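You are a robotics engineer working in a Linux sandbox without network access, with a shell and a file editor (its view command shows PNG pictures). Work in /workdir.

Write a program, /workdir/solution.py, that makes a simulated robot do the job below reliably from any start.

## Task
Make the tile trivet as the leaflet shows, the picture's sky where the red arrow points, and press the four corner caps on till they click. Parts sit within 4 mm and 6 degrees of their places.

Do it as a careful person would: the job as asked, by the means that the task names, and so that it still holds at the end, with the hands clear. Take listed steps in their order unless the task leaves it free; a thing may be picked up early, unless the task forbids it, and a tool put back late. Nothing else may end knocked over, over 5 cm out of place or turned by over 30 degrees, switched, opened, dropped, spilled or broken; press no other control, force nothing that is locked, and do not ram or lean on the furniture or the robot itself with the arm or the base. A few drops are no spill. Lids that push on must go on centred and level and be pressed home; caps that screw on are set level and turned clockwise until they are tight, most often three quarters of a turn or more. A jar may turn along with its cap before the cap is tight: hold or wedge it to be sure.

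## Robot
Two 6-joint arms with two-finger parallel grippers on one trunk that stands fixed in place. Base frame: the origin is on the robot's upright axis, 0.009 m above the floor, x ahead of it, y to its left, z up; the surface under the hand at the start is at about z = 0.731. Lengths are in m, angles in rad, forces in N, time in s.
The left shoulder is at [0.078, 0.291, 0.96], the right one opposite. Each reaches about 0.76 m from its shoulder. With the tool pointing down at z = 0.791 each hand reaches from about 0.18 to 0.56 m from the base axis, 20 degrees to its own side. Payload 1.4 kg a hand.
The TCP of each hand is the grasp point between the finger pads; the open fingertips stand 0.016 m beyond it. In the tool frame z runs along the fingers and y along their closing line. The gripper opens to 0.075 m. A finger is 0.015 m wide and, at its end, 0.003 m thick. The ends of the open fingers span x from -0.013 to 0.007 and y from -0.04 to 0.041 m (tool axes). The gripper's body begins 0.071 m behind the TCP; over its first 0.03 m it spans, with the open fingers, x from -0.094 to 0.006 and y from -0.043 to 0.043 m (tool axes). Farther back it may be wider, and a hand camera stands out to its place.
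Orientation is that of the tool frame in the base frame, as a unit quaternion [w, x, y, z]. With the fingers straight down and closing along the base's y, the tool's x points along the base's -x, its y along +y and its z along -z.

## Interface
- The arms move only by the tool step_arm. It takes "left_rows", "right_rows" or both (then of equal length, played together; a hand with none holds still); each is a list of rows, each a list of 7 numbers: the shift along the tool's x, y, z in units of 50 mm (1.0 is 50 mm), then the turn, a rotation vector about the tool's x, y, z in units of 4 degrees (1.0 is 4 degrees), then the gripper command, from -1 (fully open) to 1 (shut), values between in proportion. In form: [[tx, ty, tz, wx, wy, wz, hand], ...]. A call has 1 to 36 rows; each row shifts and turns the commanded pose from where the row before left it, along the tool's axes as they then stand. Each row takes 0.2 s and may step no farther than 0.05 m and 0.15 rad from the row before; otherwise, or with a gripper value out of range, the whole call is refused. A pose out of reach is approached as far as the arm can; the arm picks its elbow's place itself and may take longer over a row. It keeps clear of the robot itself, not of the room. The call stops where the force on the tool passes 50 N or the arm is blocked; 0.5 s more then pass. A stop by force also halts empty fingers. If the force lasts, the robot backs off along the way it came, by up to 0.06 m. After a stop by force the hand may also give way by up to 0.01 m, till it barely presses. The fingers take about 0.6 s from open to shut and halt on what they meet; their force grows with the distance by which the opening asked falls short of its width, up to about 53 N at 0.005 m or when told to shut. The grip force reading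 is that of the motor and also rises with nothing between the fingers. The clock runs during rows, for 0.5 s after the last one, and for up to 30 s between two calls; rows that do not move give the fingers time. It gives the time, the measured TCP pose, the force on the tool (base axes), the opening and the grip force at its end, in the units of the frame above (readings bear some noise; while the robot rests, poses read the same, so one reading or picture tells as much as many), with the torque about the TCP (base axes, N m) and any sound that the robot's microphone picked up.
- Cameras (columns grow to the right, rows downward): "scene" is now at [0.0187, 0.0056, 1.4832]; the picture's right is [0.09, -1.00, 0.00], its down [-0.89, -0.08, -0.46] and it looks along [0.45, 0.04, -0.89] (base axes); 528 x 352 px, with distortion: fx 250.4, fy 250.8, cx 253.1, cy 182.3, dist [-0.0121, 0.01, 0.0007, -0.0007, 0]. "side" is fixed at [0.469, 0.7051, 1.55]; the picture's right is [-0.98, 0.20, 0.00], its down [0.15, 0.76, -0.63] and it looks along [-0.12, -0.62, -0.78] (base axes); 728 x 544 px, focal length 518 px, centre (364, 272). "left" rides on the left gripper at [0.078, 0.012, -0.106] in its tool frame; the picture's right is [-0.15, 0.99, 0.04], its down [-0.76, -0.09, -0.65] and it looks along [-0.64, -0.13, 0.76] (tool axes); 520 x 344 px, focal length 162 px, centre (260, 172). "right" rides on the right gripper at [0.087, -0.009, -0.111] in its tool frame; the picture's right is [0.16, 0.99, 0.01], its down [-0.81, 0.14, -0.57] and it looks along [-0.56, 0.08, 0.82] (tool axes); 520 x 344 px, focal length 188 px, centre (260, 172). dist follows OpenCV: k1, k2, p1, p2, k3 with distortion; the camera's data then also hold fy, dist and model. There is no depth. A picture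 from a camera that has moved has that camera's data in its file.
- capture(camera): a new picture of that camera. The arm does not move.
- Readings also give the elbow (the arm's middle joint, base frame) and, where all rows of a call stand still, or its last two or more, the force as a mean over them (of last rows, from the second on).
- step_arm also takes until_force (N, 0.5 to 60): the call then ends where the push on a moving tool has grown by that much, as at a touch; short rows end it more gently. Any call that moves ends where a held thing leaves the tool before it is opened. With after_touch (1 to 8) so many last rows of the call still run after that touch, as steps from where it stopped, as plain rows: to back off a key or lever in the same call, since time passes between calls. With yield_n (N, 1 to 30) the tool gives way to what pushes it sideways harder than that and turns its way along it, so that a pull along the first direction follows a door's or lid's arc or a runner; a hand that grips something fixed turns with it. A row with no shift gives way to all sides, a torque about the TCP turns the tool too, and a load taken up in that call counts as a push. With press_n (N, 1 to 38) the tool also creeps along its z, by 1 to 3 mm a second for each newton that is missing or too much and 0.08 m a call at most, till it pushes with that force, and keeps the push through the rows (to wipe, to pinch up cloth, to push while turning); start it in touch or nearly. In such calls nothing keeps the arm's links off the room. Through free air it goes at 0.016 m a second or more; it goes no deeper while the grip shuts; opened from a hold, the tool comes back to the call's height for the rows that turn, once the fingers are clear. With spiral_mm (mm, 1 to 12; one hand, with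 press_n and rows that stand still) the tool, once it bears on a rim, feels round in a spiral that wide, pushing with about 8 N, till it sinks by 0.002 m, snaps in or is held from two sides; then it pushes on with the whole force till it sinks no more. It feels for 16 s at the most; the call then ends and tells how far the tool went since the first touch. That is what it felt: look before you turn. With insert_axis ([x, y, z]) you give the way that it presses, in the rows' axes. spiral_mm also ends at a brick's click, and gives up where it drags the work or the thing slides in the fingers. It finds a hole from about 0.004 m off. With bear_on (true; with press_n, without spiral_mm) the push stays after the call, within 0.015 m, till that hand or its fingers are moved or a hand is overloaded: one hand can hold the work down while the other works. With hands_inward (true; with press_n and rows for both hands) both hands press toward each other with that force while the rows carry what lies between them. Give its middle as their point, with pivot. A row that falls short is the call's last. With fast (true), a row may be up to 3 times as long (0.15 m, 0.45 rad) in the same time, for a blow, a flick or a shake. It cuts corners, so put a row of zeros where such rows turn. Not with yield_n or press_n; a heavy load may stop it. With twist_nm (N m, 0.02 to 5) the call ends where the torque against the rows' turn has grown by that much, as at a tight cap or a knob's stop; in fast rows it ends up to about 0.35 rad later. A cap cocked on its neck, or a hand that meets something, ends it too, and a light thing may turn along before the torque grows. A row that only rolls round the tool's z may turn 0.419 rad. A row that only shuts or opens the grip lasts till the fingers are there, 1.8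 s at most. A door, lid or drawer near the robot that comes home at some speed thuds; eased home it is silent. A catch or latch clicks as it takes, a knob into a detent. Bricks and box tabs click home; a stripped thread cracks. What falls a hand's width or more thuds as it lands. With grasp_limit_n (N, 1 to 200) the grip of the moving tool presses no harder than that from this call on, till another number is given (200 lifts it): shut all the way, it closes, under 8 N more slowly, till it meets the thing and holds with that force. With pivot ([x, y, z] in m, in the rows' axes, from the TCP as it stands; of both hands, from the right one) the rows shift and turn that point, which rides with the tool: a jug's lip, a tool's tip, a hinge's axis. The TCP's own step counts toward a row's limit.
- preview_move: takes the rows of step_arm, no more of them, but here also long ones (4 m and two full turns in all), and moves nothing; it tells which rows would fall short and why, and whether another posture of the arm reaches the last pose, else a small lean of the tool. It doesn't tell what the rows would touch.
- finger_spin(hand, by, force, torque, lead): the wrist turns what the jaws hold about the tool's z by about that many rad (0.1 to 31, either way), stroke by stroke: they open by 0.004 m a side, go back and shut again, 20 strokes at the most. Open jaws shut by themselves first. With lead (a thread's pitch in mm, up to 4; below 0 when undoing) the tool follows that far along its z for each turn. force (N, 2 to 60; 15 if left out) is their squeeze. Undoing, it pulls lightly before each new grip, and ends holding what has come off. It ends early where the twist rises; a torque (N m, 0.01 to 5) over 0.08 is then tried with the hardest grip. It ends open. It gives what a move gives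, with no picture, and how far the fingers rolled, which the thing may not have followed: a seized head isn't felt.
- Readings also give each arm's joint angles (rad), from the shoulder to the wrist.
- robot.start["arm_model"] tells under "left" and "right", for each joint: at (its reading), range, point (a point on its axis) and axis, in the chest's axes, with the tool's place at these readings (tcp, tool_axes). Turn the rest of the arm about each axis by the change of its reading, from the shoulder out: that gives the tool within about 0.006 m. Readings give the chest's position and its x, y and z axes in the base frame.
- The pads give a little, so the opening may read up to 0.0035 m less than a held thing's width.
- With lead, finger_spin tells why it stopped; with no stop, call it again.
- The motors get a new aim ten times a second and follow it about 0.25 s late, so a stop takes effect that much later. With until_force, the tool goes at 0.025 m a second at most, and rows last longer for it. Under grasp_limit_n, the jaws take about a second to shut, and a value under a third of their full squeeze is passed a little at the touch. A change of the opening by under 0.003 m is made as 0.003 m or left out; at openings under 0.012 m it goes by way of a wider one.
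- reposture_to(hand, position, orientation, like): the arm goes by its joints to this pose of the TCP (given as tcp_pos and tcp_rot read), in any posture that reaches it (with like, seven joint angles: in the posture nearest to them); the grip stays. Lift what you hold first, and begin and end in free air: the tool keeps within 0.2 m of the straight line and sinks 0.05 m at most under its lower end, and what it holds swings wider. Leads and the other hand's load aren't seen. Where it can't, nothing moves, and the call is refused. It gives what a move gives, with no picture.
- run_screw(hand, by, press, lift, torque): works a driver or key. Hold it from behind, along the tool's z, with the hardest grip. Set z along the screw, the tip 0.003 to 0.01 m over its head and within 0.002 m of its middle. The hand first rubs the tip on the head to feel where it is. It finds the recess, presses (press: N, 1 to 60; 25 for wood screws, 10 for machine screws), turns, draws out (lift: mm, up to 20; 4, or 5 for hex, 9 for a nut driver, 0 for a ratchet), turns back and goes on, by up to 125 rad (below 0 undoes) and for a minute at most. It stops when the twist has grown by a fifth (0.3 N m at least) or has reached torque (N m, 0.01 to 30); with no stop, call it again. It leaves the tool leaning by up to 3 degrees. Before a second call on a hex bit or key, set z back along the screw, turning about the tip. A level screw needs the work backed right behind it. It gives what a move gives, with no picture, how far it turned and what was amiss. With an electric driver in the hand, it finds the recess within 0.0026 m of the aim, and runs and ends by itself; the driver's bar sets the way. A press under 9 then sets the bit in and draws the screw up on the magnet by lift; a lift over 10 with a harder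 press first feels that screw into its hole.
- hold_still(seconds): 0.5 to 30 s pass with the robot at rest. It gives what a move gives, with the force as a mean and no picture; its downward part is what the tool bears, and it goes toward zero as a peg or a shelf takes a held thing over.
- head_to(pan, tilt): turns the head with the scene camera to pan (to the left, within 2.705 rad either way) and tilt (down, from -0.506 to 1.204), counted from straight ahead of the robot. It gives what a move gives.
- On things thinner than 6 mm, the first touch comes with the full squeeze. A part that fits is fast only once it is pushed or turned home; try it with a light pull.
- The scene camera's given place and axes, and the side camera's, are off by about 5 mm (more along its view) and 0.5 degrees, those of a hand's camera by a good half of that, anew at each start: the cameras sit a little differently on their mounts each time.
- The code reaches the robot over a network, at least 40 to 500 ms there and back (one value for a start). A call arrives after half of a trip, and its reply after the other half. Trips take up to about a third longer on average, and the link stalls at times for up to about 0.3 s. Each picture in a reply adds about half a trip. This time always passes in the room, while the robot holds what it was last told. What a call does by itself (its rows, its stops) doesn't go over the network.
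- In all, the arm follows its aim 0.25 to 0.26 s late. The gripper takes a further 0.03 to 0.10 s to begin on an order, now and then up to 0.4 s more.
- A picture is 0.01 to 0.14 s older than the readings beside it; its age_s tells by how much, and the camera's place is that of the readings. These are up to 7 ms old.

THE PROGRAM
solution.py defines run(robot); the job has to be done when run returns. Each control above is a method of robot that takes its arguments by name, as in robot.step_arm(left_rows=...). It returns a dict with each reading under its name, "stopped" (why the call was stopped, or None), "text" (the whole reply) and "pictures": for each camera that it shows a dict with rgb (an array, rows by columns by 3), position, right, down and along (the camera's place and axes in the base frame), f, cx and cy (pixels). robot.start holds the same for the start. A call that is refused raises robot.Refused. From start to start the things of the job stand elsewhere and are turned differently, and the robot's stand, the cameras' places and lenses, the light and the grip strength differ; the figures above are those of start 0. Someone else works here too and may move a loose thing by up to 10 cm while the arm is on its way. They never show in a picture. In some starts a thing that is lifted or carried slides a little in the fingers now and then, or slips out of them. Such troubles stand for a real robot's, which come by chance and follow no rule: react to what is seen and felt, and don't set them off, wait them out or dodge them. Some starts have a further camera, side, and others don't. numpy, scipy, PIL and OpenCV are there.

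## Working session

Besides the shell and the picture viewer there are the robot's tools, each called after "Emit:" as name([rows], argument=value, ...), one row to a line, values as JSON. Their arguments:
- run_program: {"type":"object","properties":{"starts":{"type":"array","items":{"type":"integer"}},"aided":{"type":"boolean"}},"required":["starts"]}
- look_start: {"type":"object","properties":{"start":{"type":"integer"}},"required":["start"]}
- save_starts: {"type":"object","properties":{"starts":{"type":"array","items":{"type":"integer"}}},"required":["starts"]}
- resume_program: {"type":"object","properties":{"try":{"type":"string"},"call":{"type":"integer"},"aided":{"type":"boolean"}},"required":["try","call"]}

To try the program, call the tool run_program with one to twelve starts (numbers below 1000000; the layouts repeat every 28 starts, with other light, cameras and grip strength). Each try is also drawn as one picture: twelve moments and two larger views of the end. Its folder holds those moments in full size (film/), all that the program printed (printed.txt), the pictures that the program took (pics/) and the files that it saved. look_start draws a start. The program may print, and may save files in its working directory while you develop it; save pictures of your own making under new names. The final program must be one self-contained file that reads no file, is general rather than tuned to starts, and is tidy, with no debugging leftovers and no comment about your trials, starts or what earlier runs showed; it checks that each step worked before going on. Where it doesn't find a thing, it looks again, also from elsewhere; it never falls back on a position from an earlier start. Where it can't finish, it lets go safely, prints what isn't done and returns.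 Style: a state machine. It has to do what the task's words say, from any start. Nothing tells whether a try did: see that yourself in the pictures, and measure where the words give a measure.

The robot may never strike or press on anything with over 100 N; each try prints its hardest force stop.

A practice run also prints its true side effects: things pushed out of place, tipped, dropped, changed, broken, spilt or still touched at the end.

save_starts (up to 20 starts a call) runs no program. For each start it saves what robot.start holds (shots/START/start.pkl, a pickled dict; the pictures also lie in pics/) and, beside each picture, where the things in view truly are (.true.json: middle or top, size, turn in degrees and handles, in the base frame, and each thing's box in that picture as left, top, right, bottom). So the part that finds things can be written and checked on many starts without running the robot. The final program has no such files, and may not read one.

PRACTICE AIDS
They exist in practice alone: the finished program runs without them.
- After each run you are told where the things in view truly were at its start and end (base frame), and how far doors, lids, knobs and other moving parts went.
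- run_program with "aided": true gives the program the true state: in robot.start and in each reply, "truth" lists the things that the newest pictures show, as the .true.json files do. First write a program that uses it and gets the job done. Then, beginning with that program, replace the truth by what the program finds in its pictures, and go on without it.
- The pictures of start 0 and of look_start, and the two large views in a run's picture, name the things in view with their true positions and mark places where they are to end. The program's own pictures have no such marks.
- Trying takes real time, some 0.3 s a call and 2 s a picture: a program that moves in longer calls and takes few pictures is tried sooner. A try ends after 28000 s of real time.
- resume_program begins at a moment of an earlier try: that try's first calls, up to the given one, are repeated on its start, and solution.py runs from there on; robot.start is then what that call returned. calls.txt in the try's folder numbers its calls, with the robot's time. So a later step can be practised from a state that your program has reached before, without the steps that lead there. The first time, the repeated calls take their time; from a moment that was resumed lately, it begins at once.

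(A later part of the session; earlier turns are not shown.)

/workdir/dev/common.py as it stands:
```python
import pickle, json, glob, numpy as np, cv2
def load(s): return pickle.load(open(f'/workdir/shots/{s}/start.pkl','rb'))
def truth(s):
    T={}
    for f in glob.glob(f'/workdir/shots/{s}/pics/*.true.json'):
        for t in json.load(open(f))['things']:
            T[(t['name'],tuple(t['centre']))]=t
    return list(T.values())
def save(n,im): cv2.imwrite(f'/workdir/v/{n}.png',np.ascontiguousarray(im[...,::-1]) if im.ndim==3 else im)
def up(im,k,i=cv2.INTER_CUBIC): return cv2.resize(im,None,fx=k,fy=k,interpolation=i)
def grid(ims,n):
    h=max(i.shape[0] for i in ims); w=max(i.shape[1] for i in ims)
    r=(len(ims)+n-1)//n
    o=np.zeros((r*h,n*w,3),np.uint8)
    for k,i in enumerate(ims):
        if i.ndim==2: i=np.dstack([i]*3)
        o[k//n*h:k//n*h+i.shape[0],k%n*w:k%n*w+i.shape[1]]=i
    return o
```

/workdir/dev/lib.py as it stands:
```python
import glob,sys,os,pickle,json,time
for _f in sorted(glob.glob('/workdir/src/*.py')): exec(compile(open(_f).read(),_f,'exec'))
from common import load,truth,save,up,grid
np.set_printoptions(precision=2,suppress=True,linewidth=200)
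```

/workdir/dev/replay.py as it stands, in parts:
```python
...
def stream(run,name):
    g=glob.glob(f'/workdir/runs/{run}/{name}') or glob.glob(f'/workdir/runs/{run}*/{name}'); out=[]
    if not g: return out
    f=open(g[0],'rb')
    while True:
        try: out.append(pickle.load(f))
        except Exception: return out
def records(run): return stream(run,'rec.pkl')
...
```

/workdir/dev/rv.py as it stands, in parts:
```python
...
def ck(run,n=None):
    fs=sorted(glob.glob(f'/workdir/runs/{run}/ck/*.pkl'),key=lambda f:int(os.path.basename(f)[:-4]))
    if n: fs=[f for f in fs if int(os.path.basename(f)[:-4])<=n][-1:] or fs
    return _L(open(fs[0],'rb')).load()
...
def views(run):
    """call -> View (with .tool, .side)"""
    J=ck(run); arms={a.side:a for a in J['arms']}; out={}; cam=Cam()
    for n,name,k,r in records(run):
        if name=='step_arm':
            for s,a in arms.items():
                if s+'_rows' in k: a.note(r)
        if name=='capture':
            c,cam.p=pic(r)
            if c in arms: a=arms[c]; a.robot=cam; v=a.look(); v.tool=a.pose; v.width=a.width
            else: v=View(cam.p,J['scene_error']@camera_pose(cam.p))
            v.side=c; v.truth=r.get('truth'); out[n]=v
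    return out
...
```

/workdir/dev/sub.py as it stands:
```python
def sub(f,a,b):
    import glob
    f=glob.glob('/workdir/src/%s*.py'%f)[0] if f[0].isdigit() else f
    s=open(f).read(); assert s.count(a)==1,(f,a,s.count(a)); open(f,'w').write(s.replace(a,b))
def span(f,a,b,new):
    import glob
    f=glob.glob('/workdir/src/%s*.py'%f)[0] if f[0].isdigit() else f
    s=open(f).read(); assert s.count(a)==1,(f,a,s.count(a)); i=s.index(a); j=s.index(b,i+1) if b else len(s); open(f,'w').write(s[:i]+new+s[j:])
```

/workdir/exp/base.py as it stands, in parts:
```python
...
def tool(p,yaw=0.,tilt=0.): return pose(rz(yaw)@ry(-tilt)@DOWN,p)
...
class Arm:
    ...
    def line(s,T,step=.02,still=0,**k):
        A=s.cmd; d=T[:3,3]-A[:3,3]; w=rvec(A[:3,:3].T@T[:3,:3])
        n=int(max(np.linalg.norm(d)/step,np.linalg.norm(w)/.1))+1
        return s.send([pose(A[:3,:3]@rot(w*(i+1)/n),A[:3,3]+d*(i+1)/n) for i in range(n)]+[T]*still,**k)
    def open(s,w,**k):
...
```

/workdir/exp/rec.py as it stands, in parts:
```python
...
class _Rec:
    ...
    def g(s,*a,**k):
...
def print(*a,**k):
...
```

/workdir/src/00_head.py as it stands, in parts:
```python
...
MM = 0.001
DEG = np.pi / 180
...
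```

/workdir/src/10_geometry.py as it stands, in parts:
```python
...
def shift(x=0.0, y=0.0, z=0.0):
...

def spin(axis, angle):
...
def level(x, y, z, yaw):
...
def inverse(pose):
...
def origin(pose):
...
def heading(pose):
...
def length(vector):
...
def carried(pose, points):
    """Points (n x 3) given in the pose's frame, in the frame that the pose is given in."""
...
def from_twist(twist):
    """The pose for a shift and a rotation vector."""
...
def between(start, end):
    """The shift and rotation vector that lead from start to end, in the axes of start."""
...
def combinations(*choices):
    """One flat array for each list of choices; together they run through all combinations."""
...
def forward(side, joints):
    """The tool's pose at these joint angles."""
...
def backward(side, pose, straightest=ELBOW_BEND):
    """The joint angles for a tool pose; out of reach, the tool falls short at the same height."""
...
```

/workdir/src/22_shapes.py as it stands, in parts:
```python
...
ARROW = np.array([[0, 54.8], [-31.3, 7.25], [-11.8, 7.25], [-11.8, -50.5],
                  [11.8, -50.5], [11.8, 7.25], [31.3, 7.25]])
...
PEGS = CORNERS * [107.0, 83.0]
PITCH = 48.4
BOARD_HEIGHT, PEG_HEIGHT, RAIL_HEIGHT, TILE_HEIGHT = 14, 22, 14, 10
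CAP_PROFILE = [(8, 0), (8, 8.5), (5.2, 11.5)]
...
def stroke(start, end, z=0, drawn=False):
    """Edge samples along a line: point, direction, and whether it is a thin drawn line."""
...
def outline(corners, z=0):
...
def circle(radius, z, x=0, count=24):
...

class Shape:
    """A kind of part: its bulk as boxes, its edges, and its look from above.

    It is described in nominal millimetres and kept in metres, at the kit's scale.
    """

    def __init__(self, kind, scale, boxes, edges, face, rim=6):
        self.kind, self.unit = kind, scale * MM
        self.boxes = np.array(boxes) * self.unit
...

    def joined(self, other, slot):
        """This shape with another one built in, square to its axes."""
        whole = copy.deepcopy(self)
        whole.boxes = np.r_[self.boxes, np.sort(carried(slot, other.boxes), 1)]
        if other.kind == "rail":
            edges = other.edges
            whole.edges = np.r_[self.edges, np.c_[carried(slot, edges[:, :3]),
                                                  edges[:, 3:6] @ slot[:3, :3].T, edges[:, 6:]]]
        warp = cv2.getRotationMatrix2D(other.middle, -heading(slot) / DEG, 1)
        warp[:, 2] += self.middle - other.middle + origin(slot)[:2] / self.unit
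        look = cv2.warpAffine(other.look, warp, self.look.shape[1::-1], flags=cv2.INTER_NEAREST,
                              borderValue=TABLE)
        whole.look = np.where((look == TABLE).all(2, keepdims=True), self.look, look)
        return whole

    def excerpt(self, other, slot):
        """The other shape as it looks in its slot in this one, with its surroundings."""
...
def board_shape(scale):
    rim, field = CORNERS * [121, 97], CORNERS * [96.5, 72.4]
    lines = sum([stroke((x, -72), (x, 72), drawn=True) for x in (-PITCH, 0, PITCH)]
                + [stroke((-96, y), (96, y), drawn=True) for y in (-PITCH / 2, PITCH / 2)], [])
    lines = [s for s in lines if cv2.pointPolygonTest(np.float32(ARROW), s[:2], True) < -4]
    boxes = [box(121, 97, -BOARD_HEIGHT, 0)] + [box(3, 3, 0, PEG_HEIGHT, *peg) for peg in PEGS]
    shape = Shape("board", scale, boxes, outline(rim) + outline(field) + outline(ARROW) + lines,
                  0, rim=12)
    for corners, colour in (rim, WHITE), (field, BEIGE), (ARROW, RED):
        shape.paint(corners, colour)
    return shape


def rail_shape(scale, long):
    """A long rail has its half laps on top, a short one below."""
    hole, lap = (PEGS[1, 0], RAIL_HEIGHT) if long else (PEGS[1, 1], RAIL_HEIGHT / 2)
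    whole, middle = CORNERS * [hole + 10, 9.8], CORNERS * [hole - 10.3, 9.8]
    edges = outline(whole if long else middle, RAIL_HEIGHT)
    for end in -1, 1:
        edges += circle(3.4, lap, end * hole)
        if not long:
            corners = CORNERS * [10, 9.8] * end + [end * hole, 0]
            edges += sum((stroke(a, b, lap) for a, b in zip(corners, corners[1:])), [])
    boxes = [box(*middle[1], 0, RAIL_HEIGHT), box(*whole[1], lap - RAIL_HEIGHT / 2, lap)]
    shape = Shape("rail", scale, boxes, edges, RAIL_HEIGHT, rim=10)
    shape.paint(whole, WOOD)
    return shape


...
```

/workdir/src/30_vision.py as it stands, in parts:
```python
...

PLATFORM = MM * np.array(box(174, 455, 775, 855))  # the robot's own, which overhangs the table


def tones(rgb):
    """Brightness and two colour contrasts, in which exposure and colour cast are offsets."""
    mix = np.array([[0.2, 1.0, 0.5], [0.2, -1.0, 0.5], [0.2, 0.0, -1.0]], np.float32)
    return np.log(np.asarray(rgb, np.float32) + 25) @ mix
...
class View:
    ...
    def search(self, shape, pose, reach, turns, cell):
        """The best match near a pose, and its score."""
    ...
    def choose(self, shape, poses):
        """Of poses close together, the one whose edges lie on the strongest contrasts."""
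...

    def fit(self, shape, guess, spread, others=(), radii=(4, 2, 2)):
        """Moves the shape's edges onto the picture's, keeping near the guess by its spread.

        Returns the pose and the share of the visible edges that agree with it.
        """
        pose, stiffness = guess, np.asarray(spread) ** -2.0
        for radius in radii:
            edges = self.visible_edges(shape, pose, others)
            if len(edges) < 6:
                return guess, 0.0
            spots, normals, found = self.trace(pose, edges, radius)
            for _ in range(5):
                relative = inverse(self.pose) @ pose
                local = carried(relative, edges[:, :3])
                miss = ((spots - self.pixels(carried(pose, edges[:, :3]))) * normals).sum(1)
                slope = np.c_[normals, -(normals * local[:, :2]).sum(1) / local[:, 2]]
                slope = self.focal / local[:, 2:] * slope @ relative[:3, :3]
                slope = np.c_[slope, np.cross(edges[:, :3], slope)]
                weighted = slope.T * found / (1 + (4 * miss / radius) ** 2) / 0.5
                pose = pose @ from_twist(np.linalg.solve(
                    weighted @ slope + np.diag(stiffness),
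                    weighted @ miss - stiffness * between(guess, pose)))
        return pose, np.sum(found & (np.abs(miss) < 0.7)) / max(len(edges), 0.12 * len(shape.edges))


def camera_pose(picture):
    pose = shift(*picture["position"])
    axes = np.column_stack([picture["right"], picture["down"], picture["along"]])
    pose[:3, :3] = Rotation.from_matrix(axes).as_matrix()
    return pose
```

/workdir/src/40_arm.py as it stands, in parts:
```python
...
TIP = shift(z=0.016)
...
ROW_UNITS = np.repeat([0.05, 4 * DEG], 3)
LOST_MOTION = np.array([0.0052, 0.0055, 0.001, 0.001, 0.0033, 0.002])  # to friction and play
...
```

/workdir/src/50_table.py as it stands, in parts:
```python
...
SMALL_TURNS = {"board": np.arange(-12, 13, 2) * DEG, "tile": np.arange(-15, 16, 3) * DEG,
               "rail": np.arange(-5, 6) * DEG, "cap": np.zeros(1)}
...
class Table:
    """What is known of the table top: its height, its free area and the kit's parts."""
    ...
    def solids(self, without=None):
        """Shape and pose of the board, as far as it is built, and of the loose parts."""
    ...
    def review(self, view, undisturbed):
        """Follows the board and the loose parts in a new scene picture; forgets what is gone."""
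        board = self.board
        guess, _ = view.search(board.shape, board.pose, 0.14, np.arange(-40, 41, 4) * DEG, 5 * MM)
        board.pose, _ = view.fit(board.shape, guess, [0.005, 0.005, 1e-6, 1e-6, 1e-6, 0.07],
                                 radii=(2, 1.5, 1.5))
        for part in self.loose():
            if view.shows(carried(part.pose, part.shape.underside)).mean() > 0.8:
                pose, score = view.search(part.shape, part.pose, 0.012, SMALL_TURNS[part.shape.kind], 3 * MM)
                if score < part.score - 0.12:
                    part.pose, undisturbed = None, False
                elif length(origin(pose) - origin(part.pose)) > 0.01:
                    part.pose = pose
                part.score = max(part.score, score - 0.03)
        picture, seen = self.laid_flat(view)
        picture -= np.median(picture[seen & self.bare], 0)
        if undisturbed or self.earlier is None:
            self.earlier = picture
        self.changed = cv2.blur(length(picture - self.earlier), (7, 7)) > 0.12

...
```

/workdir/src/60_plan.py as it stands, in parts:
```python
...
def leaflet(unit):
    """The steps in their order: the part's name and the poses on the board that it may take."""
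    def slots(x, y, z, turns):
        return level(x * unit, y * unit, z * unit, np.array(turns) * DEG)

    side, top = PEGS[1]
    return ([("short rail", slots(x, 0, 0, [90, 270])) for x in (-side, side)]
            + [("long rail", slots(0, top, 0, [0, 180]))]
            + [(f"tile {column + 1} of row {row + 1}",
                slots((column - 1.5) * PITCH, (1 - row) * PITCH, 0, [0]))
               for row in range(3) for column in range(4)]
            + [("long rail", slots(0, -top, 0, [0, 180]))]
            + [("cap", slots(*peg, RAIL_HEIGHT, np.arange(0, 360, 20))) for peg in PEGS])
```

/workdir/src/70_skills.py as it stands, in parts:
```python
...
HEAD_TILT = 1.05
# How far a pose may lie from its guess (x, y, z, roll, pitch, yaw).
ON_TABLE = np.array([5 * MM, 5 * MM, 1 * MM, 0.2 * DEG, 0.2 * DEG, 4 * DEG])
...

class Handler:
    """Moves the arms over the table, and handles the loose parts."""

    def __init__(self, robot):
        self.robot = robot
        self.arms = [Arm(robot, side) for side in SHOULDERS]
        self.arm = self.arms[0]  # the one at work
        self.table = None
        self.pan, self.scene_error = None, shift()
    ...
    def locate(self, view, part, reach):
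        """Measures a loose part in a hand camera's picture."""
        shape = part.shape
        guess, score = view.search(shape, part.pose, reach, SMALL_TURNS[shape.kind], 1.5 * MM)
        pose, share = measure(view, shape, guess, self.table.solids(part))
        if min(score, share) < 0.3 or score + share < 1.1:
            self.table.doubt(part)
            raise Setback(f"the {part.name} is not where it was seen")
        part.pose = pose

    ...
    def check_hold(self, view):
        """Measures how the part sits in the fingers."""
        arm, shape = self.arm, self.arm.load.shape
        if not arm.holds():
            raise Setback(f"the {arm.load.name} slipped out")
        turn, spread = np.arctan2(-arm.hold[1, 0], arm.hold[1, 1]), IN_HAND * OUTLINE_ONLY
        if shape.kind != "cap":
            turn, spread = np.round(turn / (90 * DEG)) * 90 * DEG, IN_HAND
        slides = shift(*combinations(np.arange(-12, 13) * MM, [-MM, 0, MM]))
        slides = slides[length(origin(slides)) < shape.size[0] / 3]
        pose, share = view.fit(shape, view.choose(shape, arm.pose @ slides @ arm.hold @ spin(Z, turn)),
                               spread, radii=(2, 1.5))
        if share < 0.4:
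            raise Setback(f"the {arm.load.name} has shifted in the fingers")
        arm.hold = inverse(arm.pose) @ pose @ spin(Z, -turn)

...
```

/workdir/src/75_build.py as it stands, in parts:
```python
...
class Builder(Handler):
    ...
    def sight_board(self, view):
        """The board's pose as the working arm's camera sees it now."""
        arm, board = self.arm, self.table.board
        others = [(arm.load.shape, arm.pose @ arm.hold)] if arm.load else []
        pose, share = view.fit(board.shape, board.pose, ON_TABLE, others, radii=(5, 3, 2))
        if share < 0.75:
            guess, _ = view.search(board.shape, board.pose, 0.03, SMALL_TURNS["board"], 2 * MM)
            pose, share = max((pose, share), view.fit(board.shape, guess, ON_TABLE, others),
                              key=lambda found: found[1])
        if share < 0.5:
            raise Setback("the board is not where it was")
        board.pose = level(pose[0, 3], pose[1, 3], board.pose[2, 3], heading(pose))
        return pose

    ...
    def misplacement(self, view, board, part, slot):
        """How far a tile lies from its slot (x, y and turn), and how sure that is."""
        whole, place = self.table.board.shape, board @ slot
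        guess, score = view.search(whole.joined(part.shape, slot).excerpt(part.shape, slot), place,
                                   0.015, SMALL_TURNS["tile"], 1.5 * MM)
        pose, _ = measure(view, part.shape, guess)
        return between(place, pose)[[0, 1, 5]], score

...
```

```bash
cd /workdir/dev && cat > j4.py <<'E'
from lib import *
from replay import records
def moves(run,L=LOST_MOTION):
    R=records(run); out={'left':[],'right':[]}; lead={s:np.zeros(6) for s in out}; last=R[0][3]
    def rd(r,s):
        w,x,y,z=r[s+'_tcp_rot']; P=shift(*r[s+'_tcp_pos']); P[:3,:3]=Rotation.from_quat([x,y,z,w]).as_matrix(); return P
    for i,(n,name,k,r) in enumerate(R):
        if name!='step_arm': continue
        for s in out:
            if s+'_rows' not in k: continue
            q0=backward(s,rd(last,s)); l0=lead[s].copy(); P=forward(s,q0+l0); a=q0+l0; want=np.zeros(6); l=l0.copy()
            for row in k[s+'_rows']:
                P=P@from_twist(np.array(row[:6])*ROW_UNITS); b=backward(s,P); da=b-a; a=b
                nl=np.clip(l+.6*da,-L,L); want+=da-(nl-l); l=nl
            lead[s]=l
            out[s].append(dict(n=n,q=q0,want=want,l0=l0,l1=l,act=backward(s,rd(r,s))-q0,rows=len(k[s+'_rows']),free=i+1<len(R) and R[i+1][1]=='capture' and R[i-1][1]=='capture',opt=len(k)>1))
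        last=r
    return out
if __name__=='__main__':
  import matplotlib; matplotlib.use('Agg')
E
python -c "import matplotlib" ; cat > j5.py <<'E'
from j4 import *
W=215; ims=[]
for run in '017_start0','017_start18':
    M=moves(run)
    for s,m in M.items():
        m=[x for x in m if x['free'] and x['rows']<=2]
        w=np.array([x['want'] for x in m])*1e3; a=np.array([x['act'] for x in m])*1e3; dl=np.array([x['l1']-x['l0'] for x in m])*1e3
        print(run,s,len(m),'res sd',(a-w).std(0),'slope',((a-w)*dl).sum(0)/(dl**2).sum(0))
        for j in range(6):
            im=np.full((W,W,3),255,np.uint8); k=W/24
            cv2.line(im,(0,W),(W,0),(200,200,200)); cv2.line(im,(0,W//2),(W,W//2),(200,200,200)); cv2.line(im,(W//2,0),(W//2,W),(200,200,200)); cv2.rectangle(im,(0,0),(W,W),(0,0,0))
            for x,y,d in zip(w[:,j],a[:,j],dl[:,j]): cv2.circle(im,(int(W/2+k*x),int(W/2-k*y)),2,(255,0,0) if abs(d)>.5*LOST_MOTION[j]*1e3 else (0,0,255),-1)
            ims.append(im)
save('a',grid(ims,6))
E
python j5.py
```

```text
017_start0 left 53 res sd [2.74 3.05 6.04 4.43 2.59 2.5 ] slope [ 0.34 -0.05 -1.25 -0.5  -0.07 -0.05]
017_start0 right 27 res sd [2.2  3.52 7.75 6.37 3.25 2.5 ] slope [ 0.28 -0.29  1.16  0.25  0.33 -0.3 ]
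017_start18 left 50 res sd [2.1  3.47 6.25 5.53 2.9  2.83] slope [ 0.22 -0.34 -0.85 -1.01 -0.2  -0.29]
017_start18 right 20 res sd [2.92 2.95 5.76 4.6  4.07 2.91] slope [ 0.4  -0.36 -1.28 -1.24  0.14 -0.42]Traceback (most recent call last):
  File "<string>", line 1, in <module>
    import matplotlib
ModuleNotFoundError: No module named 'matplotlib'
```

View /workdir/v/a.png

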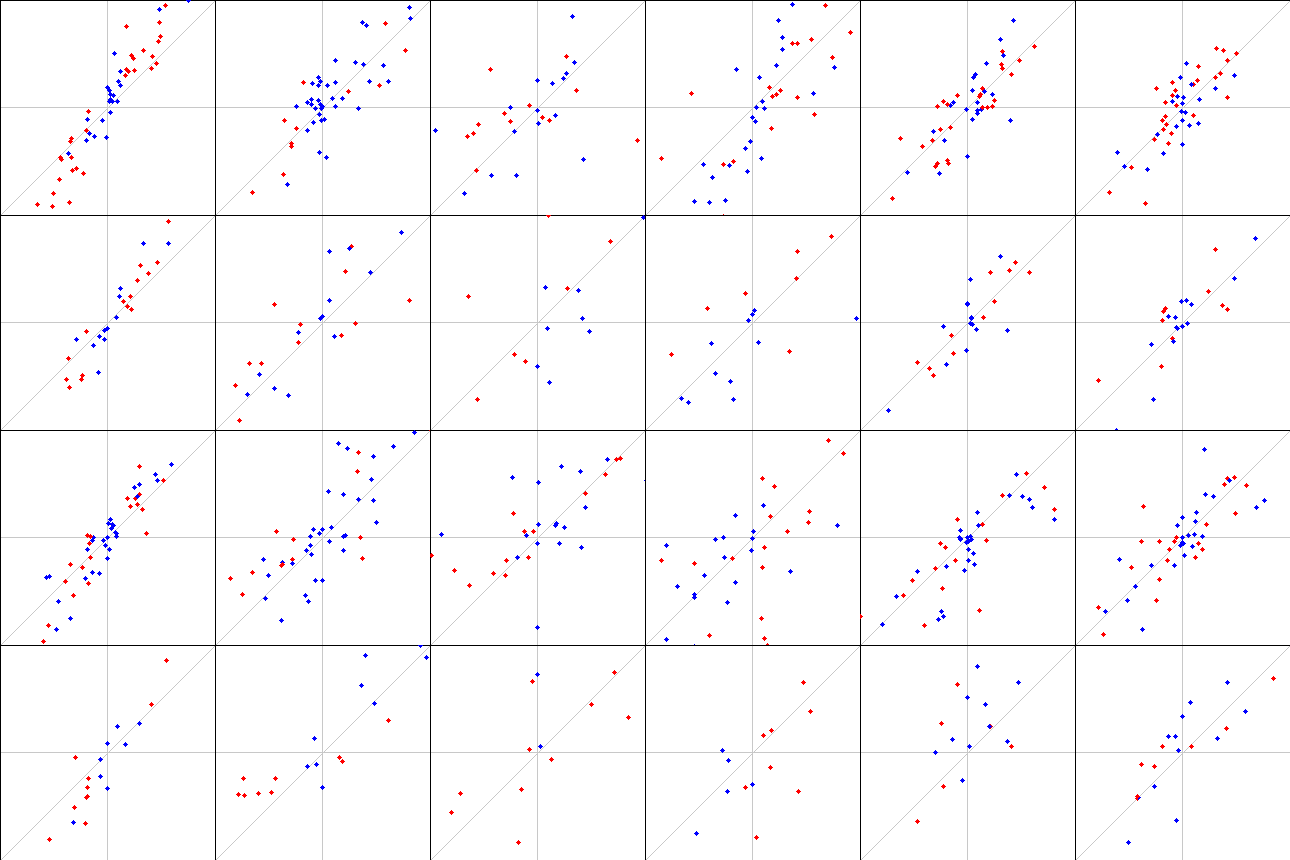

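```bash
cd /workdir/dev && cat > j6.py <<'E'
import re,sys,glob,numpy as np
np.set_printoptions(precision=2,suppress=True)
for f in sorted(glob.glob('/workdir/runs/%s*/log.txt'%sys.argv[1])):
    A=[];prev=None;G=[];k=0;calls=[]
    for l in open(f):
        w=l.split()
        if len(w)<2: continue
        v=lambda:np.array(re.findall(r'-?\d+\.?\d*',l),float)[1:]
        if w[1]=='offset':
            o=v().reshape(2,3).mean(0)
            if prev is not None and np.abs(prev).max()<4.5 and k==1: A.append((prev,o))
            prev=o;k=0
        elif w[1]=='go':
            k+=1; g=v()
            if np.abs(g[:3]).max()<4.5: G.append((g[:3],g[3:6]))
        elif w[1]!='fit': prev=None
    for n,B in('off',A),('go',G):
        a,b=np.array(B).transpose(1,0,2); s=(a*b).sum(0)/(a*a).sum(0)
        print(f[14:26],n,len(a),'rms before',np.sqrt((a*a).mean(0)),'after',np.sqrt((b*b).mean(0)),'slope',s,'resid',(b-a*s).std(0))
E
python j6.py 017; cd ..; ./lg 017_start18 131 162 'STATE|go|nudge|grip|fit' | cut -c1-150; ./lg 017_start18 250 319 'offset|nudge|align' | cut -c1-100 | head -60
```

```text
017_start0/l off 65 rms before [1.32 1.44 1.83] after [1.05 1.23 1.61] slope [-0.12  0.01 -0.29] resid [1.04 1.23 1.48]
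017_start0/l go 292 rms before [1.45 1.37 1.77] after [0.92 0.89 1.18] slope [-0.04 -0.07 -0.05] resid [0.91 0.89 1.17]
017_start18/ off 36 rms before [1.29 1.05 1.75] after [0.99 0.93 1.01] slope [ 0.07 -0.12 -0.11] resid [0.98 0.9  0.99]
017_start18/ go 369 rms before [1.38 1.42 1.71] after [0.85 0.96 1.23] slope [-0.03 -0.05 -0.1 ] resid [0.83 0.96 1.21]
131 fit board [-0.1 0.1 0 0 0 0] 0.91
131 STATE plan short rail t=238 real=185
131 STATE move_board short rail t=238 real=186
131 STATE move -127.77 left board [497.2 49] -86 -> [435.6 89] -113 tilt -0.0
133 go [1.8 1.3 -1.3] left [1.8 0.4 0.8] [0.2 0 -0.1]
134 fit board [0.4 -0.7 -0.2 -0.2 0 0.1] 0.95
135 go [1.5 -0.1 -7.1] left [-0.1 -0.3 -1.6] [0.2 0.1 -0.1]
136 go [-0.1 -0.3 -15.6] left [-0.5 0 -1] [0 0 0.1]
137 grip 0.0 5.7 [-0.3 0.4 -1]
138 go [-107.1 90.2 0] left [-14.6 14.2 -1.6] [-4.4 0.8 0.6]
139 go [-14.6 14.2 -1.6] left [-2.2 0 -2.1] [-0.4 0.8 -0.5]
140 nudge [11.7 -11.3 1.3] -> [0.7 -0.7 -0.6] [-3.1 0.7 0.1] [0.5 0.9 0.1]
140 let_go
141 grip 30.7 30.8 [-1.5 1.2 -0.2]
142 go [0 0 25] left [3.8 -2.9 4.8] [1.2 -0.3 -0.4]
143 go [3.8 -2.9 4.8] left [-0.3 0.4 -0.9] [0 0 -0.2]
143 STATE survey short rail t=262 real=203
145 go [2.1 0 0.8] left [0.5 0.2 -1.2] [-0.2 0.1 -0.3]
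146 fit board [-0.1 -0.4 0 0 0 0.9] 0.94
146 STATE plan short rail t=267 real=208
146 STATE move_board short rail t=267 real=210
146 STATE move -13.72 left board [442.6 80.8] -116 -> [421.1 85.8] -109 tilt -0.0
148 go [0 1.1 1] left [-0.1 1.1 0.9] [0 0 -0.2]
149 fit board [-0.3 -0.1 -0.1 -0.3 -0.1 -0.3] 1.0
150 go [0.8 1.6 -7] left [0.8 -2.8 0] [0.1 0.1 0.3]
151 go [0.8 -2.8 0] left [-0.2 -0.4 0.2] [0.1 0 0.1]
152 go [-0.2 -0.4 -13.8] left [-0.1 1.6 -0.6] [-0.2 -0.1 -0.5]
153 go [-0.1 1.6 -0.6] left [-0.8 0.6 -0.9] [0 0 0]
154 grip 0.0 5.7 [-0.7 0.7 -0.1]
155 go [-41.1 -0.6 0] left [-11.2 2 -0.4] [2.5 -0.2 -0.3]
156 go [-11.2 2 -0.4] left [-3.6 2.9 -0.2] [1.3 0.2 0.1]
157 nudge [9 -1.6 0.3] -> [0.3 0.6 -0.2] [1.9 -0.2 0.2] [-0.6 0.7 -0.7]
157 let_go
158 grip 30.7 30.8 [-3.9 2.4 -1.1]
159 go [0 0 25] left [2.1 -0.9 0.9] [-0.7 -0.1 0]
159 STATE survey short rail t=292 real=226
161 go [1.5 0 -2.2] left [0.7 0.6 2.1] [0 -0.6 0.5]
162 fit board [1.7 0.3 0 0 0 0] 0.96
162 STATE plan short rail t=299 real=232
162 STATE build short rail t=299 real=232
162 STATE move 0.51 left short rail [347.6 330.2] 75 -> [462.6 191.9] -19 tilt -0.0
251 offset [1.6 0.1 -0.6 1.6 0.4 1]
253 offset [0.5 -0.8 -1 0.5 -1.4 2]
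255 offset [-0.3 0.4 -2.7 -0.3 1.3 -2.5]
257 offset [0.1 -0.1 0.7 0.1 0.3 0.5]
258 nudge [0 0 -15] -> [1 -0.3 -6.9] [0.1 0 0.1] [-3.6 1 2.5]
258 offset [0.2 -1 13.9 0.2 -1.1 13.8]
259 nudge [-2 2 0] -> [0.1 0.1 0.9] [0.4 0 0] [1.3 -0.4 2.4]
260 nudge [2 -2 0] -> [-0.5 -0.2 -1.5] [-0.2 0.1 0] [-1.3 0.2 0.8]
260 offset [-0.1 -0.8 13.5 -0.1 -0.8 12.9]
261 nudge [2 2 0] -> [0.6 0.5 -0.1] [-0.2 0 0.1] [-2.1 0.4 1.5]
262 nudge [-2 -2 0] -> [0 -0.6 0.6] [0.2 0 -0.1] [0.5 -0.7 2.1]
262 offset [0 -1.3 14 0 -1.5 13.4]
263 nudge [2 -2 0] -> [-0.3 -0.9 -0.5] [-0.4 0 0] [-2.5 1.9 1.8]
264 nudge [-2 2 0] -> [-0.1 0.3 0.5] [0.3 -0.1 0.2] [1.9 -1.7 1.8]
264 offset [-0.7 -0.9 13.9 -0.7 -1.9 13.6]
265 nudge [-2 -2 0] -> [-0.6 -0.8 -0.5] [0.3 -0.1 -0.2] [1.4 -0.6 2.3]
266 nudge [2 2 0] -> [-0.1 0.6 -1] [-0.1 -0.2 0.1] [0 -0.2 0.6]
266 offset [-1 -0.4 12.1 -1 -1.2 13]
267 nudge [0 0 14] -> [-0.9 0.7 6.4] [-0.6 0.4 -0.1] [0.9 0 -0.3]
267 align
268 offset [-0.4 0.7 -3.5 -0.4 0.7 -1.4]
270 offset [1.3 0.9 -1.4 1.3 1.5 -0.6]
272 offset [0.6 -0.8 2.2 0.6 -0.9 1.5]
274 offset [0.9 0.9 1.9 0.9 0.5 1.9]
276 offset [-1.8 -1.1 2.5 -1.8 -1.2 0.7]
278 offset [-1.1 -0.6 -0.7 -1.1 -0.7 -2]
280 offset [0.1 0 0.4 0.1 -0.5 0.9]
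281 nudge [0 0 -15] -> [0.9 0 -8.6] [0.4 -0.1 -0.2] [0.8 -0.7 1.5]
281 offset [0.4 -1.3 11.9 0.4 -0.6 12.7]
282 nudge [-2 2 0] -> [0.4 0.4 0.2] [0.1 -0.2 0] [-0.4 -1.3 2.9]
283 nudge [2 -2 0] -> [-0.6 -0.2 -1.1] [0 0.2 0.1] [-5.4 1.7 3.2]
283 offset [0.5 -1 11 0.5 -0.7 11.8]
284 nudge [2 2 0] -> [0.2 0.3 0.2] [-0.2 -0.1 0] [-1.2 0.5 1.5]
285 nudge [-2 -2 0] -> [-0.5 -1.4 -0.2] [0 0 -0.1] [-3.7 1.8 0.8]
285 offset [-0.5 -1 10.7 -0.5 -0.5 12.2]
286 nudge [2 -2 0] -> [0.4 -0.2 -0.3] [-0.5 -0.2 0] [-1.9 1.6 2.3]
287 nudge [-2 2 0] -> [0.2 -0.2 1.5] [0.7 0.1 0.2] [3.7 -2.1 1.6]
287 offset [-0.7 -1.6 11.7 -0.7 -1.5 13.7]
288 nudge [-2 -2 0] -> [-0.3 0 -0.9] [0.1 -0.1 0] [1.6 -0.6 1.5]
289 nudge [2 2 0] -> [-0.1 0.2 -1] [-0.1 -0.1 0] [-0.3 0.4 1.5]
289 offset [-0.6 -1.1 9.6 -0.6 -1.1 12.4]
290 nudge [0 0 14] -> [-0.6 0.7 6.2] [-0.6 0 -0.1] [1 -0.6 -0.3]
290 align
291 offset [0.2 0.6 -5.6 0.2 1.1 -1.3]
293 offset [-0.7 -0.7 1.1 -0.7 0.8 -1.4]
295 offset [-0.3 -0.3 2.8 -0.3 -1.2 -0.4]
297 offset [2.1 -0.7 -0.7 2.1 -1 2.3]
299 offset [-0.4 1.1 -0.6 -0.4 0.8 0.3]
300 nudge [0 0 -15] -> [0.9 -2 -8.1] [0.7 0.2 0.1] [0.9 0.9 1.2]
300 offset [-2 -0.7 11.8 -2 -0.6 11.7]
301 nudge [-2 2 0] -> [-0.5 0.5 -4.2] [0 -0.1 0.2] [0.8 -0.7 -0.8]
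302 nudge [2 -2 0] -> [-0.6 -0.3 -1.6] [-0.4 0.1 0] [-4 2.3 -0.1]
302 offset [-2.1 1 6.1 -2.1 -0.3 5.8]
302 offset [-2.1 1 6.1 -2.1 -0.3 5.8]
303 nudge [0 0 -8] -> [0.9 -0.3 -1.2] [0.2 0 0] [-0.6 1.7 3]
304 nudge [0 0 -2] -> [0.2 -0.1 -0.1] [0 0 0] [0.2 1.5 4.3]
314 nudge [0 0 -24] -> [1.1 -0.6 -11.9] [0.6 0.1 -0.3] [1 0.1 5.7]
```

```bash
cd /workdir/dev && python - <<'E'
from sub import *
sub('22','''PITCH = 48.4
''','''FIELD, GRID, TILE_WIDTH = np.array([96.8, 72.8]), 48.4, 47.7
''')
span('22','    def joined(self, other, slot):','        warp = cv2.getRotationMatrix2D(other.middle','''    def joined(self, other, slot):
        """This shape with another one built in, square to its axes; a seam is no edge."""
        whole, edges = copy.copy(self), other.edges
        if other.kind == "cap":
            slot, edges = shift(*origin(slot)), edges[:0]
        boxes = np.sort(carried(slot, other.boxes), 1)
        edges = np.c_[carried(slot, edges[:, :3]), edges[:, 3:6] @ slot[:3, :3].T, edges[:, 6:]]
        whole.boxes = np.r_[self.boxes, boxes]
        whole.edges = np.r_[clear_of(self.edges, boxes), clear_of(edges, self.boxes)]
        whole.face += 0.2 * (other.face - whole.face)
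''')
sub('22','''class Shape:''','''def clear_of(edges, boxes):
    """The edge samples that do not lie against the side of one of the boxes."""
    near, points = boxes + MM * np.array([[-1.3, -1.3, 0.5], [1.3, 1.3, 0.5]]), edges[:, None, :3]
    return edges[~((points > near[:, 0]) & (points < near[:, 1])).all(2).any(1)]


class Shape:''')
sub('22','for x in (-PITCH, 0, PITCH)]','for x in (-GRID, 0, GRID)]')
sub('22','for y in (-PITCH / 2, PITCH / 2)]','for y in (-GRID / 2, GRID / 2)]')
sub('22','''    shape = Shape("board", scale, boxes, outline(rim) + outline(field) + outline(ARROW) + lines,
                  0, rim=12)
''','''    edges = outline(rim) + outline(rim, -BOARD_HEIGHT) + outline(field) + outline(ARROW) + lines
    shape = Shape("board", scale, boxes, edges, 0, rim=12)
''')
sub('22','''        edges += circle(3.4, lap, end * hole)
''','''        edges += circle(3.4, lap, end * hole) + stroke(*middle[:2] * end)
''')
sub('60','''    side, top = PEGS[1]
''','''    side, top = PEGS[1]
    packed = TILE_WIDTH * np.array([0.5, 1.5, 2.5])  # the tiles get pushed against the rails
    xs, ys = np.r_[packed - FIELD[0], FIELD[0] - packed[0]], FIELD[1] - packed
''')
sub('60','''            + [(f"tile {column + 1} of row {row + 1}",
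                slots((column - 1.5) * PITCH, (1 - row) * PITCH, 0, [0]))
               for row in range(3) for column in range(4)]
''','''            + [(f"tile {column + 1} of row {row + 1}", slots(x, y, 0, [0]))
               for row, y in enumerate(ys) for column, x in enumerate(xs)]
''')
sub('/workdir/dev/rv.py',"J['scene_error']@camera_pose(cam.p)","camera_pose(cam.p)@J['scene_error']")
E
cat > b1.py <<'E'
from rv import *
def cases(run):
    """board sightings: call, view, shape, guess, others, old fit"""
    V=views(run); F=stream(run,'fits.pkl'); cks=sorted(int(os.path.basename(f)[:-4]) for f in glob.glob(f'/workdir/runs/{run}/ck/*.pkl'))
    out=[]; cache={}; seen=set()
    for i,f in enumerate(F):
        n=f[0]
        if f[1]!='board' or n<=cks[0] or n in seen: continue
        seen.add(n); c=max(k for k in cks if k<=n)
        if c not in cache:
            J=ck(run,c); T=J['table']; N=Table([],T.unit/MM,T.board.pose); sh=N.board.shape; S=leaflet(T.unit); shp={p.name:p.shape for p in N.parts}
            for (name,slots),_ in zip(S,J['done']): sh=sh.joined(shp[name],slots[0])
            k=min(len(J['done']),19); cache[c]=sh,shp[S[k][0]],k,S[k][1][0],T.board.pose
        sh,part,k,slot,pose=cache[c]
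        others=[(part,F[i-1][6])] if F[i-1][0]==n else []
        out.append(dict(n=n,view=V[n],shape=sh,guess=f[5],others=others,k=k,old=f[6],part=part,slot=slot,pose=pose))
    return out
def strength(v,sh,g,others,R=9):
    x,y,t=combinations(np.arange(-R,R+.1,1.5)*MM,np.arange(-R,R+.1,1.5)*MM,np.array([-2,-1,0,1,2])*DEG)
    return v.fit(sh,v.choose(sh,g@level(x,y,0,t)),ON_TABLE,others,(3,2,2))
if __name__=='__main__':
    run=sys.argv[1]; C=[c for c in cases(run) if c['view'].side!='scene'][::3]; rng=np.random.default_rng(0); res=[]
    for c in C:
        v,sh,g,o=c['view'],c['shape'],c['guess'],c['others']; at=inverse(g)@v.tool@TIP
        g2=g@level(*rng.uniform(-6,6,2)*MM,0,rng.uniform(-1.5,1.5)*DEG); t=time.time()
        r=[v.fit(sh,g,ON_TABLE,o,(5,3,2)),v.fit(sh,g2,ON_TABLE,o,(5,3,2)),strength(v,sh,g,o),strength(v,sh,g2,o)]
        best=max(r,key=lambda q:q[1]); e=[length((origin(p@at)-origin(best[0]@at))[:2])/MM for p,_ in r]
        res.append([c['k'],best[1]]+e+[q[1] for q in r]+[time.time()-t,c['n']])
    res=np.array(res)
    for a,b in (0,3),(3,7),(7,11),(11,15),(15,20):
        m=res[(res[:,0]>=a)&(res[:,0]<b)]
        if len(m): print(a,len(m),'best',np.percentile(m[:,1],[0,10,50]),'wrong',(m[:,2:6]>1.5).sum(0),'max share of wrong',(m[:,6:10]*(m[:,2:6]>1.5)).max(0),'t',m[:,10].mean().round(2),m[m[:,1].argmin(),11])
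E
python b1.py 017_start0 & python b1.py 017_start18 > /tmp/o18; wait; cat /tmp/o18
```

```text
0 13 best [0.83 0.87 0.92] wrong [0 3 0 0] max share of wrong [0.   0.58 0.   0.  ] t 0.27 159.0
3 11 best [0.86 0.86 0.88] wrong [0 5 0 0] max share of wrong [0.   0.62 0.   0.  ] t 0.25 356.0
7 13 best [0.75 0.76 0.8 ] wrong [0 9 0 0] max share of wrong [0.   0.68 0.   0.  ] t 0.27 749.0
11 15 best [0.77 0.79 0.89] wrong [1 7 0 0] max share of wrong [0.73 0.73 0.   0.  ] t 0.27 801.0
15 11 best [0.8  0.82 0.88] wrong [0 8 0 1] max share of wrong [0.   0.72 0.   0.75] t 0.31 1082.0
0 10 best [0.84 0.85 0.87] wrong [0 4 0 0] max share of wrong [0.   0.61 0.   0.  ] t 0.24 276.0
3 12 best [0.73 0.74 0.84] wrong [0 4 0 0] max share of wrong [0.  0.7 0.  0. ] t 0.23 475.0
7 18 best [0.47 0.53 0.88] wrong [ 6 13  2  2] max share of wrong [0.51 0.74 0.48 0.57] t 0.28 702.0
11 29 best [0.57 0.85 0.89] wrong [21 20  1  1] max share of wrong [0.78 0.73 0.48 0.51] t 0.26 933.0
```

```bash
cd /workdir/dev && cat > b2.py <<'E'
from b1 import *
U=np.repeat([MM,DEG],3)
run=sys.argv[1]; C=cases(run); o=[]
for c in C:
    v,sh,g,oth=c['view'],c['shape'],c['guess'],c['others']
    if v.side=='scene':
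        g1,s=v.search(sh,c['pose'],.14,np.arange(-40,41,4)*DEG,5*MM)
        x,y,t=combinations(np.arange(-9,9.1,1.5)*MM,np.arange(-9,9.1,1.5)*MM,np.array([-2,-1,0,1,2])*DEG)
        p,sh2=v.fit(sh,v.choose(sh,g1@level(x,y,0,t)),[.005,.005,1e-6,1e-6,1e-6,.07],radii=(1.5,1.5))
        o.append('\n%d k%d S[%.0f %.0f %.2f | %.1f %.1f %.1f %.2f]'%(c['n'],c['k'],*origin(g1)[:2]/MM,s,*origin(p)[:2]/MM,heading(p)/DEG,sh2)); first=2
    elif first:
        first-=1; p,s=strength(v,sh,g,oth); t=''
        if s<.72:
            g1,_=v.search(sh,g,.03,SMALL_TURNS['board'],2*MM); t='(%.2f)'%s; p,s=strength(v,sh,g1,oth)
        if first or t: o.append('%s%.1f %.1f %.1f %.2f'%(t,*origin(p)[:2]/MM,heading(p)/DEG,s))
print(*o)
E
python b2.py 017_start0 | tail -n +3 | awk 'NR%2' & python b2.py 017_start18 > /tmp/o18; wait; tail -n +8 /tmp/o18 | head -32
```

```text
319 k3 S[426 82 0.85 | 426.1 82.4 -108.7 0.75] 
340 k3 S[426 82 0.85 | 426.2 82.4 -108.7 0.76] 426.1 82.7 -108.7 0.79 
380 k4 S[426 82 0.84 | 426.0 82.5 -108.7 0.73] 426.1 83.6 -108.8 0.83 
435 k5 S[426 83 0.85 | 425.8 82.6 -108.7 0.72] 426.1 84.3 -108.7 0.83 
485 k6 S[426 83 0.85 | 425.8 82.6 -108.7 0.72] 
509 k6 S[426 83 0.85 | 425.8 82.6 -108.7 0.71] 427.9 84.2 -108.2 0.80 
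548 k7 S[425 82 0.87 | 425.6 82.2 -108.7 0.78] 425.2 83.5 -108.6 0.84 
554 k7 S[428 81 0.87 | 425.6 82.2 -108.7 0.78] 
575 k7 S[427 82 0.87 | 425.6 82.1 -108.7 0.78] 426.1 83.1 -108.7 0.95 
616 k8 S[425 82 0.87 | 425.6 82.2 -108.7 0.78] 
643 k8 S[425 82 0.87 | 425.6 82.2 -108.7 0.77] 426.0 82.0 -108.7 0.97 
688 k9 S[429 81 0.88 | 425.6 82.1 -108.7 0.78] (0.45)425.8 81.6 -108.7 0.90 
713 k9 S[426 82 0.88 | 425.6 82.1 -108.7 0.78] 425.6 82.7 -108.7 0.82 
719 k9 S[426 82 0.88 | 425.6 82.1 -108.7 0.78] 426.3 82.6 -108.6 0.88 
788 k10 S[429 81 0.88 | 425.6 82.1 -108.7 0.78] (0.48)425.5 81.8 -108.7 0.86 (0.48)425.7 81.9 -108.6 0.88 
840 k10 S[425 82 0.88 | 425.7 82.1 -108.8 0.77] 425.4 83.2 -108.7 0.84 
846 k10 S[429 81 0.88 | 425.6 82.1 -108.7 0.78] (0.40)426.0 83.7 -108.6 0.94 
873 k10 S[429 81 0.87 | 425.7 82.1 -108.7 0.78] (0.54)425.3 82.6 -108.7 0.80 
881 k10 S[428 81 0.88 | 425.6 82.1 -108.8 0.78] (0.68)426.2 82.8 -108.7 0.94 
930 k11 S[428 81 0.88 | 425.6 82.1 -108.7 0.78] (0.48)425.3 83.1 -108.7 0.83 
936 k11 S[428 81 0.88 | 425.6 82.0 -108.7 0.79] 426.3 82.5 -108.6 0.91 
961 k11 S[428 81 0.88 | 425.6 82.0 -108.8 0.78] (0.60)425.6 82.2 -108.9 0.84 
967 k11 S[425 82 0.89 | 425.6 82.1 -108.7 0.78] 425.5 81.5 -108.7 0.98 
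1014 k12 S[425 83 0.90 | 425.6 81.9 -108.7 0.77] 426.8 83.1 -108.8 0.89 
1068 k13 S[428 83 0.89 | 425.3 82.0 -108.6 0.78] 425.8 82.4 -108.6 0.96 
1130 k14 S[425 83 0.90 | 425.3 82.0 -108.6 0.76] 426.1 82.9 -108.8 0.97 
1158 k14 S[427 83 0.91 | 425.3 82.0 -108.6 0.76] 425.9 83.3 -108.7 0.87 
1166 k14 S[428 83 0.90 | 425.3 82.0 -108.6 0.76] (0.53)426.8 84.4 -108.7 0.96 
1193 k14 S[428 85 0.90 | 425.2 82.1 -108.6 0.78] 425.6 83.3 -108.6 0.86 
1199 k14 S[428 82 0.91 | 425.3 82.0 -108.6 0.76] 426.2 83.1 -108.8 0.97 
1223 k14 S[428 82 0.91 | 425.2 82.0 -108.6 0.76] 426.1 83.7 -108.7 0.87 
1229 k14 S[428 82 0.91 | 425.2 82.0 -108.6 0.77] 426.7 83.2 -108.8 0.97 Traceback (most recent call last):
  File "/workdir/dev/b2.py", line 11, in <module>
    elif first:
         ^^^^^
NameError: name 'first' is not defined. Did you mean: 'list'?
```

```bash
cd /workdir/dev && python - <<'E'
from sub import *
span('70','# How far a pose may lie','class Handler','''

''')
sub('30','''which overhangs the table
''','''which overhangs the table
# How far a pose may lie from its guess (x, y, z, roll, pitch, yaw).
ON_TABLE = np.array([5 * MM, 5 * MM, 1 * MM, 0.2 * DEG, 0.2 * DEG, 4 * DEG])
IN_HAND = np.array([3 * MM, 1 * MM, 0.7 * MM, 0.2 * DEG, 1 * DEG, 0.5 * DEG])
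OUTLINE_ONLY = np.array([1, 1, 0.06, 0.5, 0.1, 0.02])  # a cap's outline tells little but x and y
''')
sub('30','''0.12 * len(shape.edges))
''','''0.12 * len(shape.edges))

    def measure(self, shape, guess, others=(), spread=ON_TABLE):
        """The pose of a thing that lies within some millimetres of the guess, and how well it fits."""
        fine, wide = np.arange(-3, 4) * MM, np.arange(-9, 10, 1.5) * MM
        x, y, turn = combinations(*{"board": (wide, wide), "rail": (wide, fine)}.get(shape.kind, (fine, fine)),
                                  np.arange(-2, 3) * 1.2 * MM / max(shape.size[0], 0.05))
        return self.fit(shape, self.choose(shape, guess @ level(x, y, 0, turn)),
                        spread * (OUTLINE_ONLY if shape.kind == "cap" else 1), others,
                        (3, 2, 2) if shape.kind == "board" else (2, 1.5))
''')
sub('30','others=(), radii=(4, 2, 2)):','others=(), radii=(2, 1.5)):')
sub('70','''arm.hold @ spin(Z, turn)),
                               spread, radii=(2, 1.5))''','''arm.hold @ spin(Z, turn)), spread)''')
sub('70','measure(view, shape, guess, self.table.solids(part))','view.measure(shape, guess, self.table.solids(part))')
sub('50','''        board.pose, _ = view.fit(board.shape, guess, [0.005, 0.005, 1e-6, 1e-6, 1e-6, 0.07],
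                                 radii=(2, 1.5, 1.5))
''','''        board.pose, _ = view.measure(board.shape, guess, spread=ON_TABLE * [1, 1, 1e-3, 1e-3, 1e-3, 1])
''')
span('75','        pose, share = view.fit(board.shape, board.pose','        if share < 0.5','''        pose, share = view.measure(board.shape, board.pose, others)
        if share < 0.78:
            guess, _ = view.search(board.shape, board.pose, 0.03, SMALL_TURNS["board"], 2 * MM)
            pose, share = max((pose, share), view.measure(board.shape, guess, others),
                              key=lambda found: found[1])
''')
sub('75','pose, _ = measure(view, part.shape, guess)','pose, _ = view.measure(part.shape, guess)')
E
cat > b3.py <<'E'
from b1 import *
import re
run=sys.argv[1]; C={c['n']:c for c in cases(run)}; calls=[int(l.split()[0]) for l in open(f'/workdir/runs/{run}/log.txt') if 'MISPL' in l]
o=[]; sc=[]
for n,c in C.items():
    v,sh=c['view'],c['shape']
    if v.side=='scene':
        g1,s=v.search(sh,c['pose'],.14,np.arange(-40,41,4)*DEG,5*MM); last,s=v.measure(sh,g1,spread=ON_TABLE*[1,1,1e-3,1e-3,1e-3,1]); sc.append([*origin(last)[:2]/MM,s])
    elif calls.count(n)==1:
        b,s=v.measure(sh,last); place=b@c['slot']; ex=sh.joined(c['part'],c['slot']).excerpt(c['part'],c['slot'])
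        g,score=v.search(ex,place,.012,np.arange(-8,9,1)*DEG,.8*MM); p,s2=v.measure(c['part'],g); p3,s3=v.fit(c['part'],g,ON_TABLE*[.1,.1,.1,1,1,.3])
        f=lambda p:(between(place,p)[[0,1,5]]/[MM,MM,DEG]).round(1)
        print(n,'r%dc%d'%((c['k']-3)//4+1,(c['k']-3)%4+1),'%.2f'%s,f(g),'%.2f'%score,f(p),'%.2f'%s2,f(p3))
sc=np.array(sc[6:]); print(sc.min(0),sc.max(0))
E
python b3.py 017_start0 > /tmp/o0 & python b3.py 017_start18 > /tmp/o18; wait; cat /tmp/o0 | tr -s ' '; awk '!s[$2]++' /tmp/o18 | tr -s ' '
```

```text
331 r1c1 0.84 [ 0.8 0.8 -0. ] 0.89 [1. 0.1 0.2] 0.96 [ 0.8 0.4 -0. ]
371 r1c2 0.80 [1.6 0.8 0. ] 0.85 [1.4 0.1 0.2] 0.98 [1.7 0.3 0.2]
444 r1c3 0.86 [-0. 0. -0.] 0.90 [ 0.1 -0.6 -0.8] 0.81 [ 0.1 0.2 -0.6]
502 r1c4 0.88 [ 0. 0.8 -0. ] 0.89 [-1.2 -0. -0. ] 1.00 [-0.4 0.4 -0. ]
567 r2c1 0.73 [ 0.8 0.8 -0. ] 0.90 [0.8 0.1 0.1] 0.91 [0.4 0.8 0.4]
576 r2c1 0.71 [0.8 0.8 0. ] 0.92 [ 0.7 0.2 -0.1] 0.96 [0.3 0.6 0.5]
636 r2c2 0.81 [-0.8 0.8 -1. ] 0.84 [ 0.2 -0.1 -0.3] 0.88 [-0.4 0.7 -0.8]
681 r2c3 0.85 [0. 0. 1.] 0.86 [-0.6 0.3 0.4] 0.79 [-0.5 0.1 0.4]
691 r2c3 0.88 [-0.8 -0. -1. ] 0.89 [-0.4 0.1 0.4] 0.90 [-0.7 -0.1 -0.4]
700 r2c3 0.84 [-0.8 0. -1. ] 0.89 [-0.1 0.3 -0.4] 0.84 [-0.7 0.1 -0.7]
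709 r2c3 0.87 [-0.8 0. -1. ] 0.88 [-1.2 0.2 -1.7] 0.88 [-0.7 0.1 -0.9]
756 r2c4 0.73 [-0. 0.8 1. ] 0.89 [-1.2 0.4 -0.2] 0.91 [-0.3 0.4 0.4]
766 r2c4 0.76 [0. 0.8 1. ] 0.89 [-1.2 0.2 0. ] 0.94 [-0.4 0.6 -0.4]
808 r3c1 0.71 [0. 0. 0.] 0.90 [ 0.6 -0.1 0.1] 0.95 [ 0.2 -0.1 -0.1]
818 r3c1 0.86 [-0.8 -0. -0. ] 0.90 [-0.7 0.1 -0.3] 0.84 [-0.6 -0.2 -0.2]
916 r3c2 0.83 [-0.8 0. -1. ] 0.93 [ 0.4 0. -0.3] 0.90 [-0.2 -0.1 -0.8]
960 r3c3 0.77 [ 0. -0.8 -1. ] 0.91 [-0.1 -0. -0.9] 0.78 [-0. -0.4 -0.8]
1076 r3c4 0.89 [-1.6 -0. -3. ] 0.76 [-0.5 -0.2 -0.6] 0.89 [-0.6 0.1 -1.8]
[416.87 99.96 0.68] [419.56 100.75 0.79]
377 r1c1 0.77 [-0.8 0.8 -0. ] 0.92 [0.2 0.1 0.2] 0.90 [-0.4 0.6 0.1]
432 r1c2 0.76 [ 0. 0.8 -0. ] 0.86 [ 1.3 -0.4 0.4] 0.75 [-0.2 0.3 0. ]
482 r1c3 0.72 [0. 0. 1.] 0.88 [ 0.2 -0.6 -0.5] 0.79 [-0. -0.1 -0.2]
545 r1c4 0.86 [ 0. 0.8 -0. ] 0.89 [-1.1 -0.1 -0. ] 0.90 [-0.2 0.8 -0.4]
613 r2c1 0.88 [-0.8 0.8 1. ] 0.83 [-0. 0.2 0.5] 0.90 [-0.3 0.3 0.8]
685 r2c2 0.88 [ 2.4 -0.8 2. ] 0.88 [0.2 0.3 0.5] 0.82 [ 1.5 -0.3 2.2]
767 r2c3 0.83 [0. 0. 1.] 0.86 [-0.6 0.1 0.4] 0.83 [-0.5 0.1 0.4]
916 r2c4 0.88 [ 0. 0.8 -0. ] 0.89 [-0.4 -0.6 -0.5] 0.78 [-0. 1. 0.5]
1000 r3c1 0.91 [0. 0. 1.] 0.85 [ 0.2 -0.1 0.6] 0.92 [-0. -0. 0.6]
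1046 r3c2 0.86 [-0.8 0. 0. ] 0.92 [ 0.5 0.1 -0.4] 0.95 [-0.4 0. -0.7]
1118 r3c3 0.80 [-0.8 -0.8 0. ] 0.90 [-0.5 -0.5 -0.5] 0.92 [-0.6 -0.5 -0.3]
1264 r3c4 0.89 [-2.4 -0. -3. ] 0.73 [-0.4 -0.1 -0.6] 0.84 [-2.2 0.2 -3.9]
[424.92 81.98 0.68] [426.2 82.62 0.78]
```

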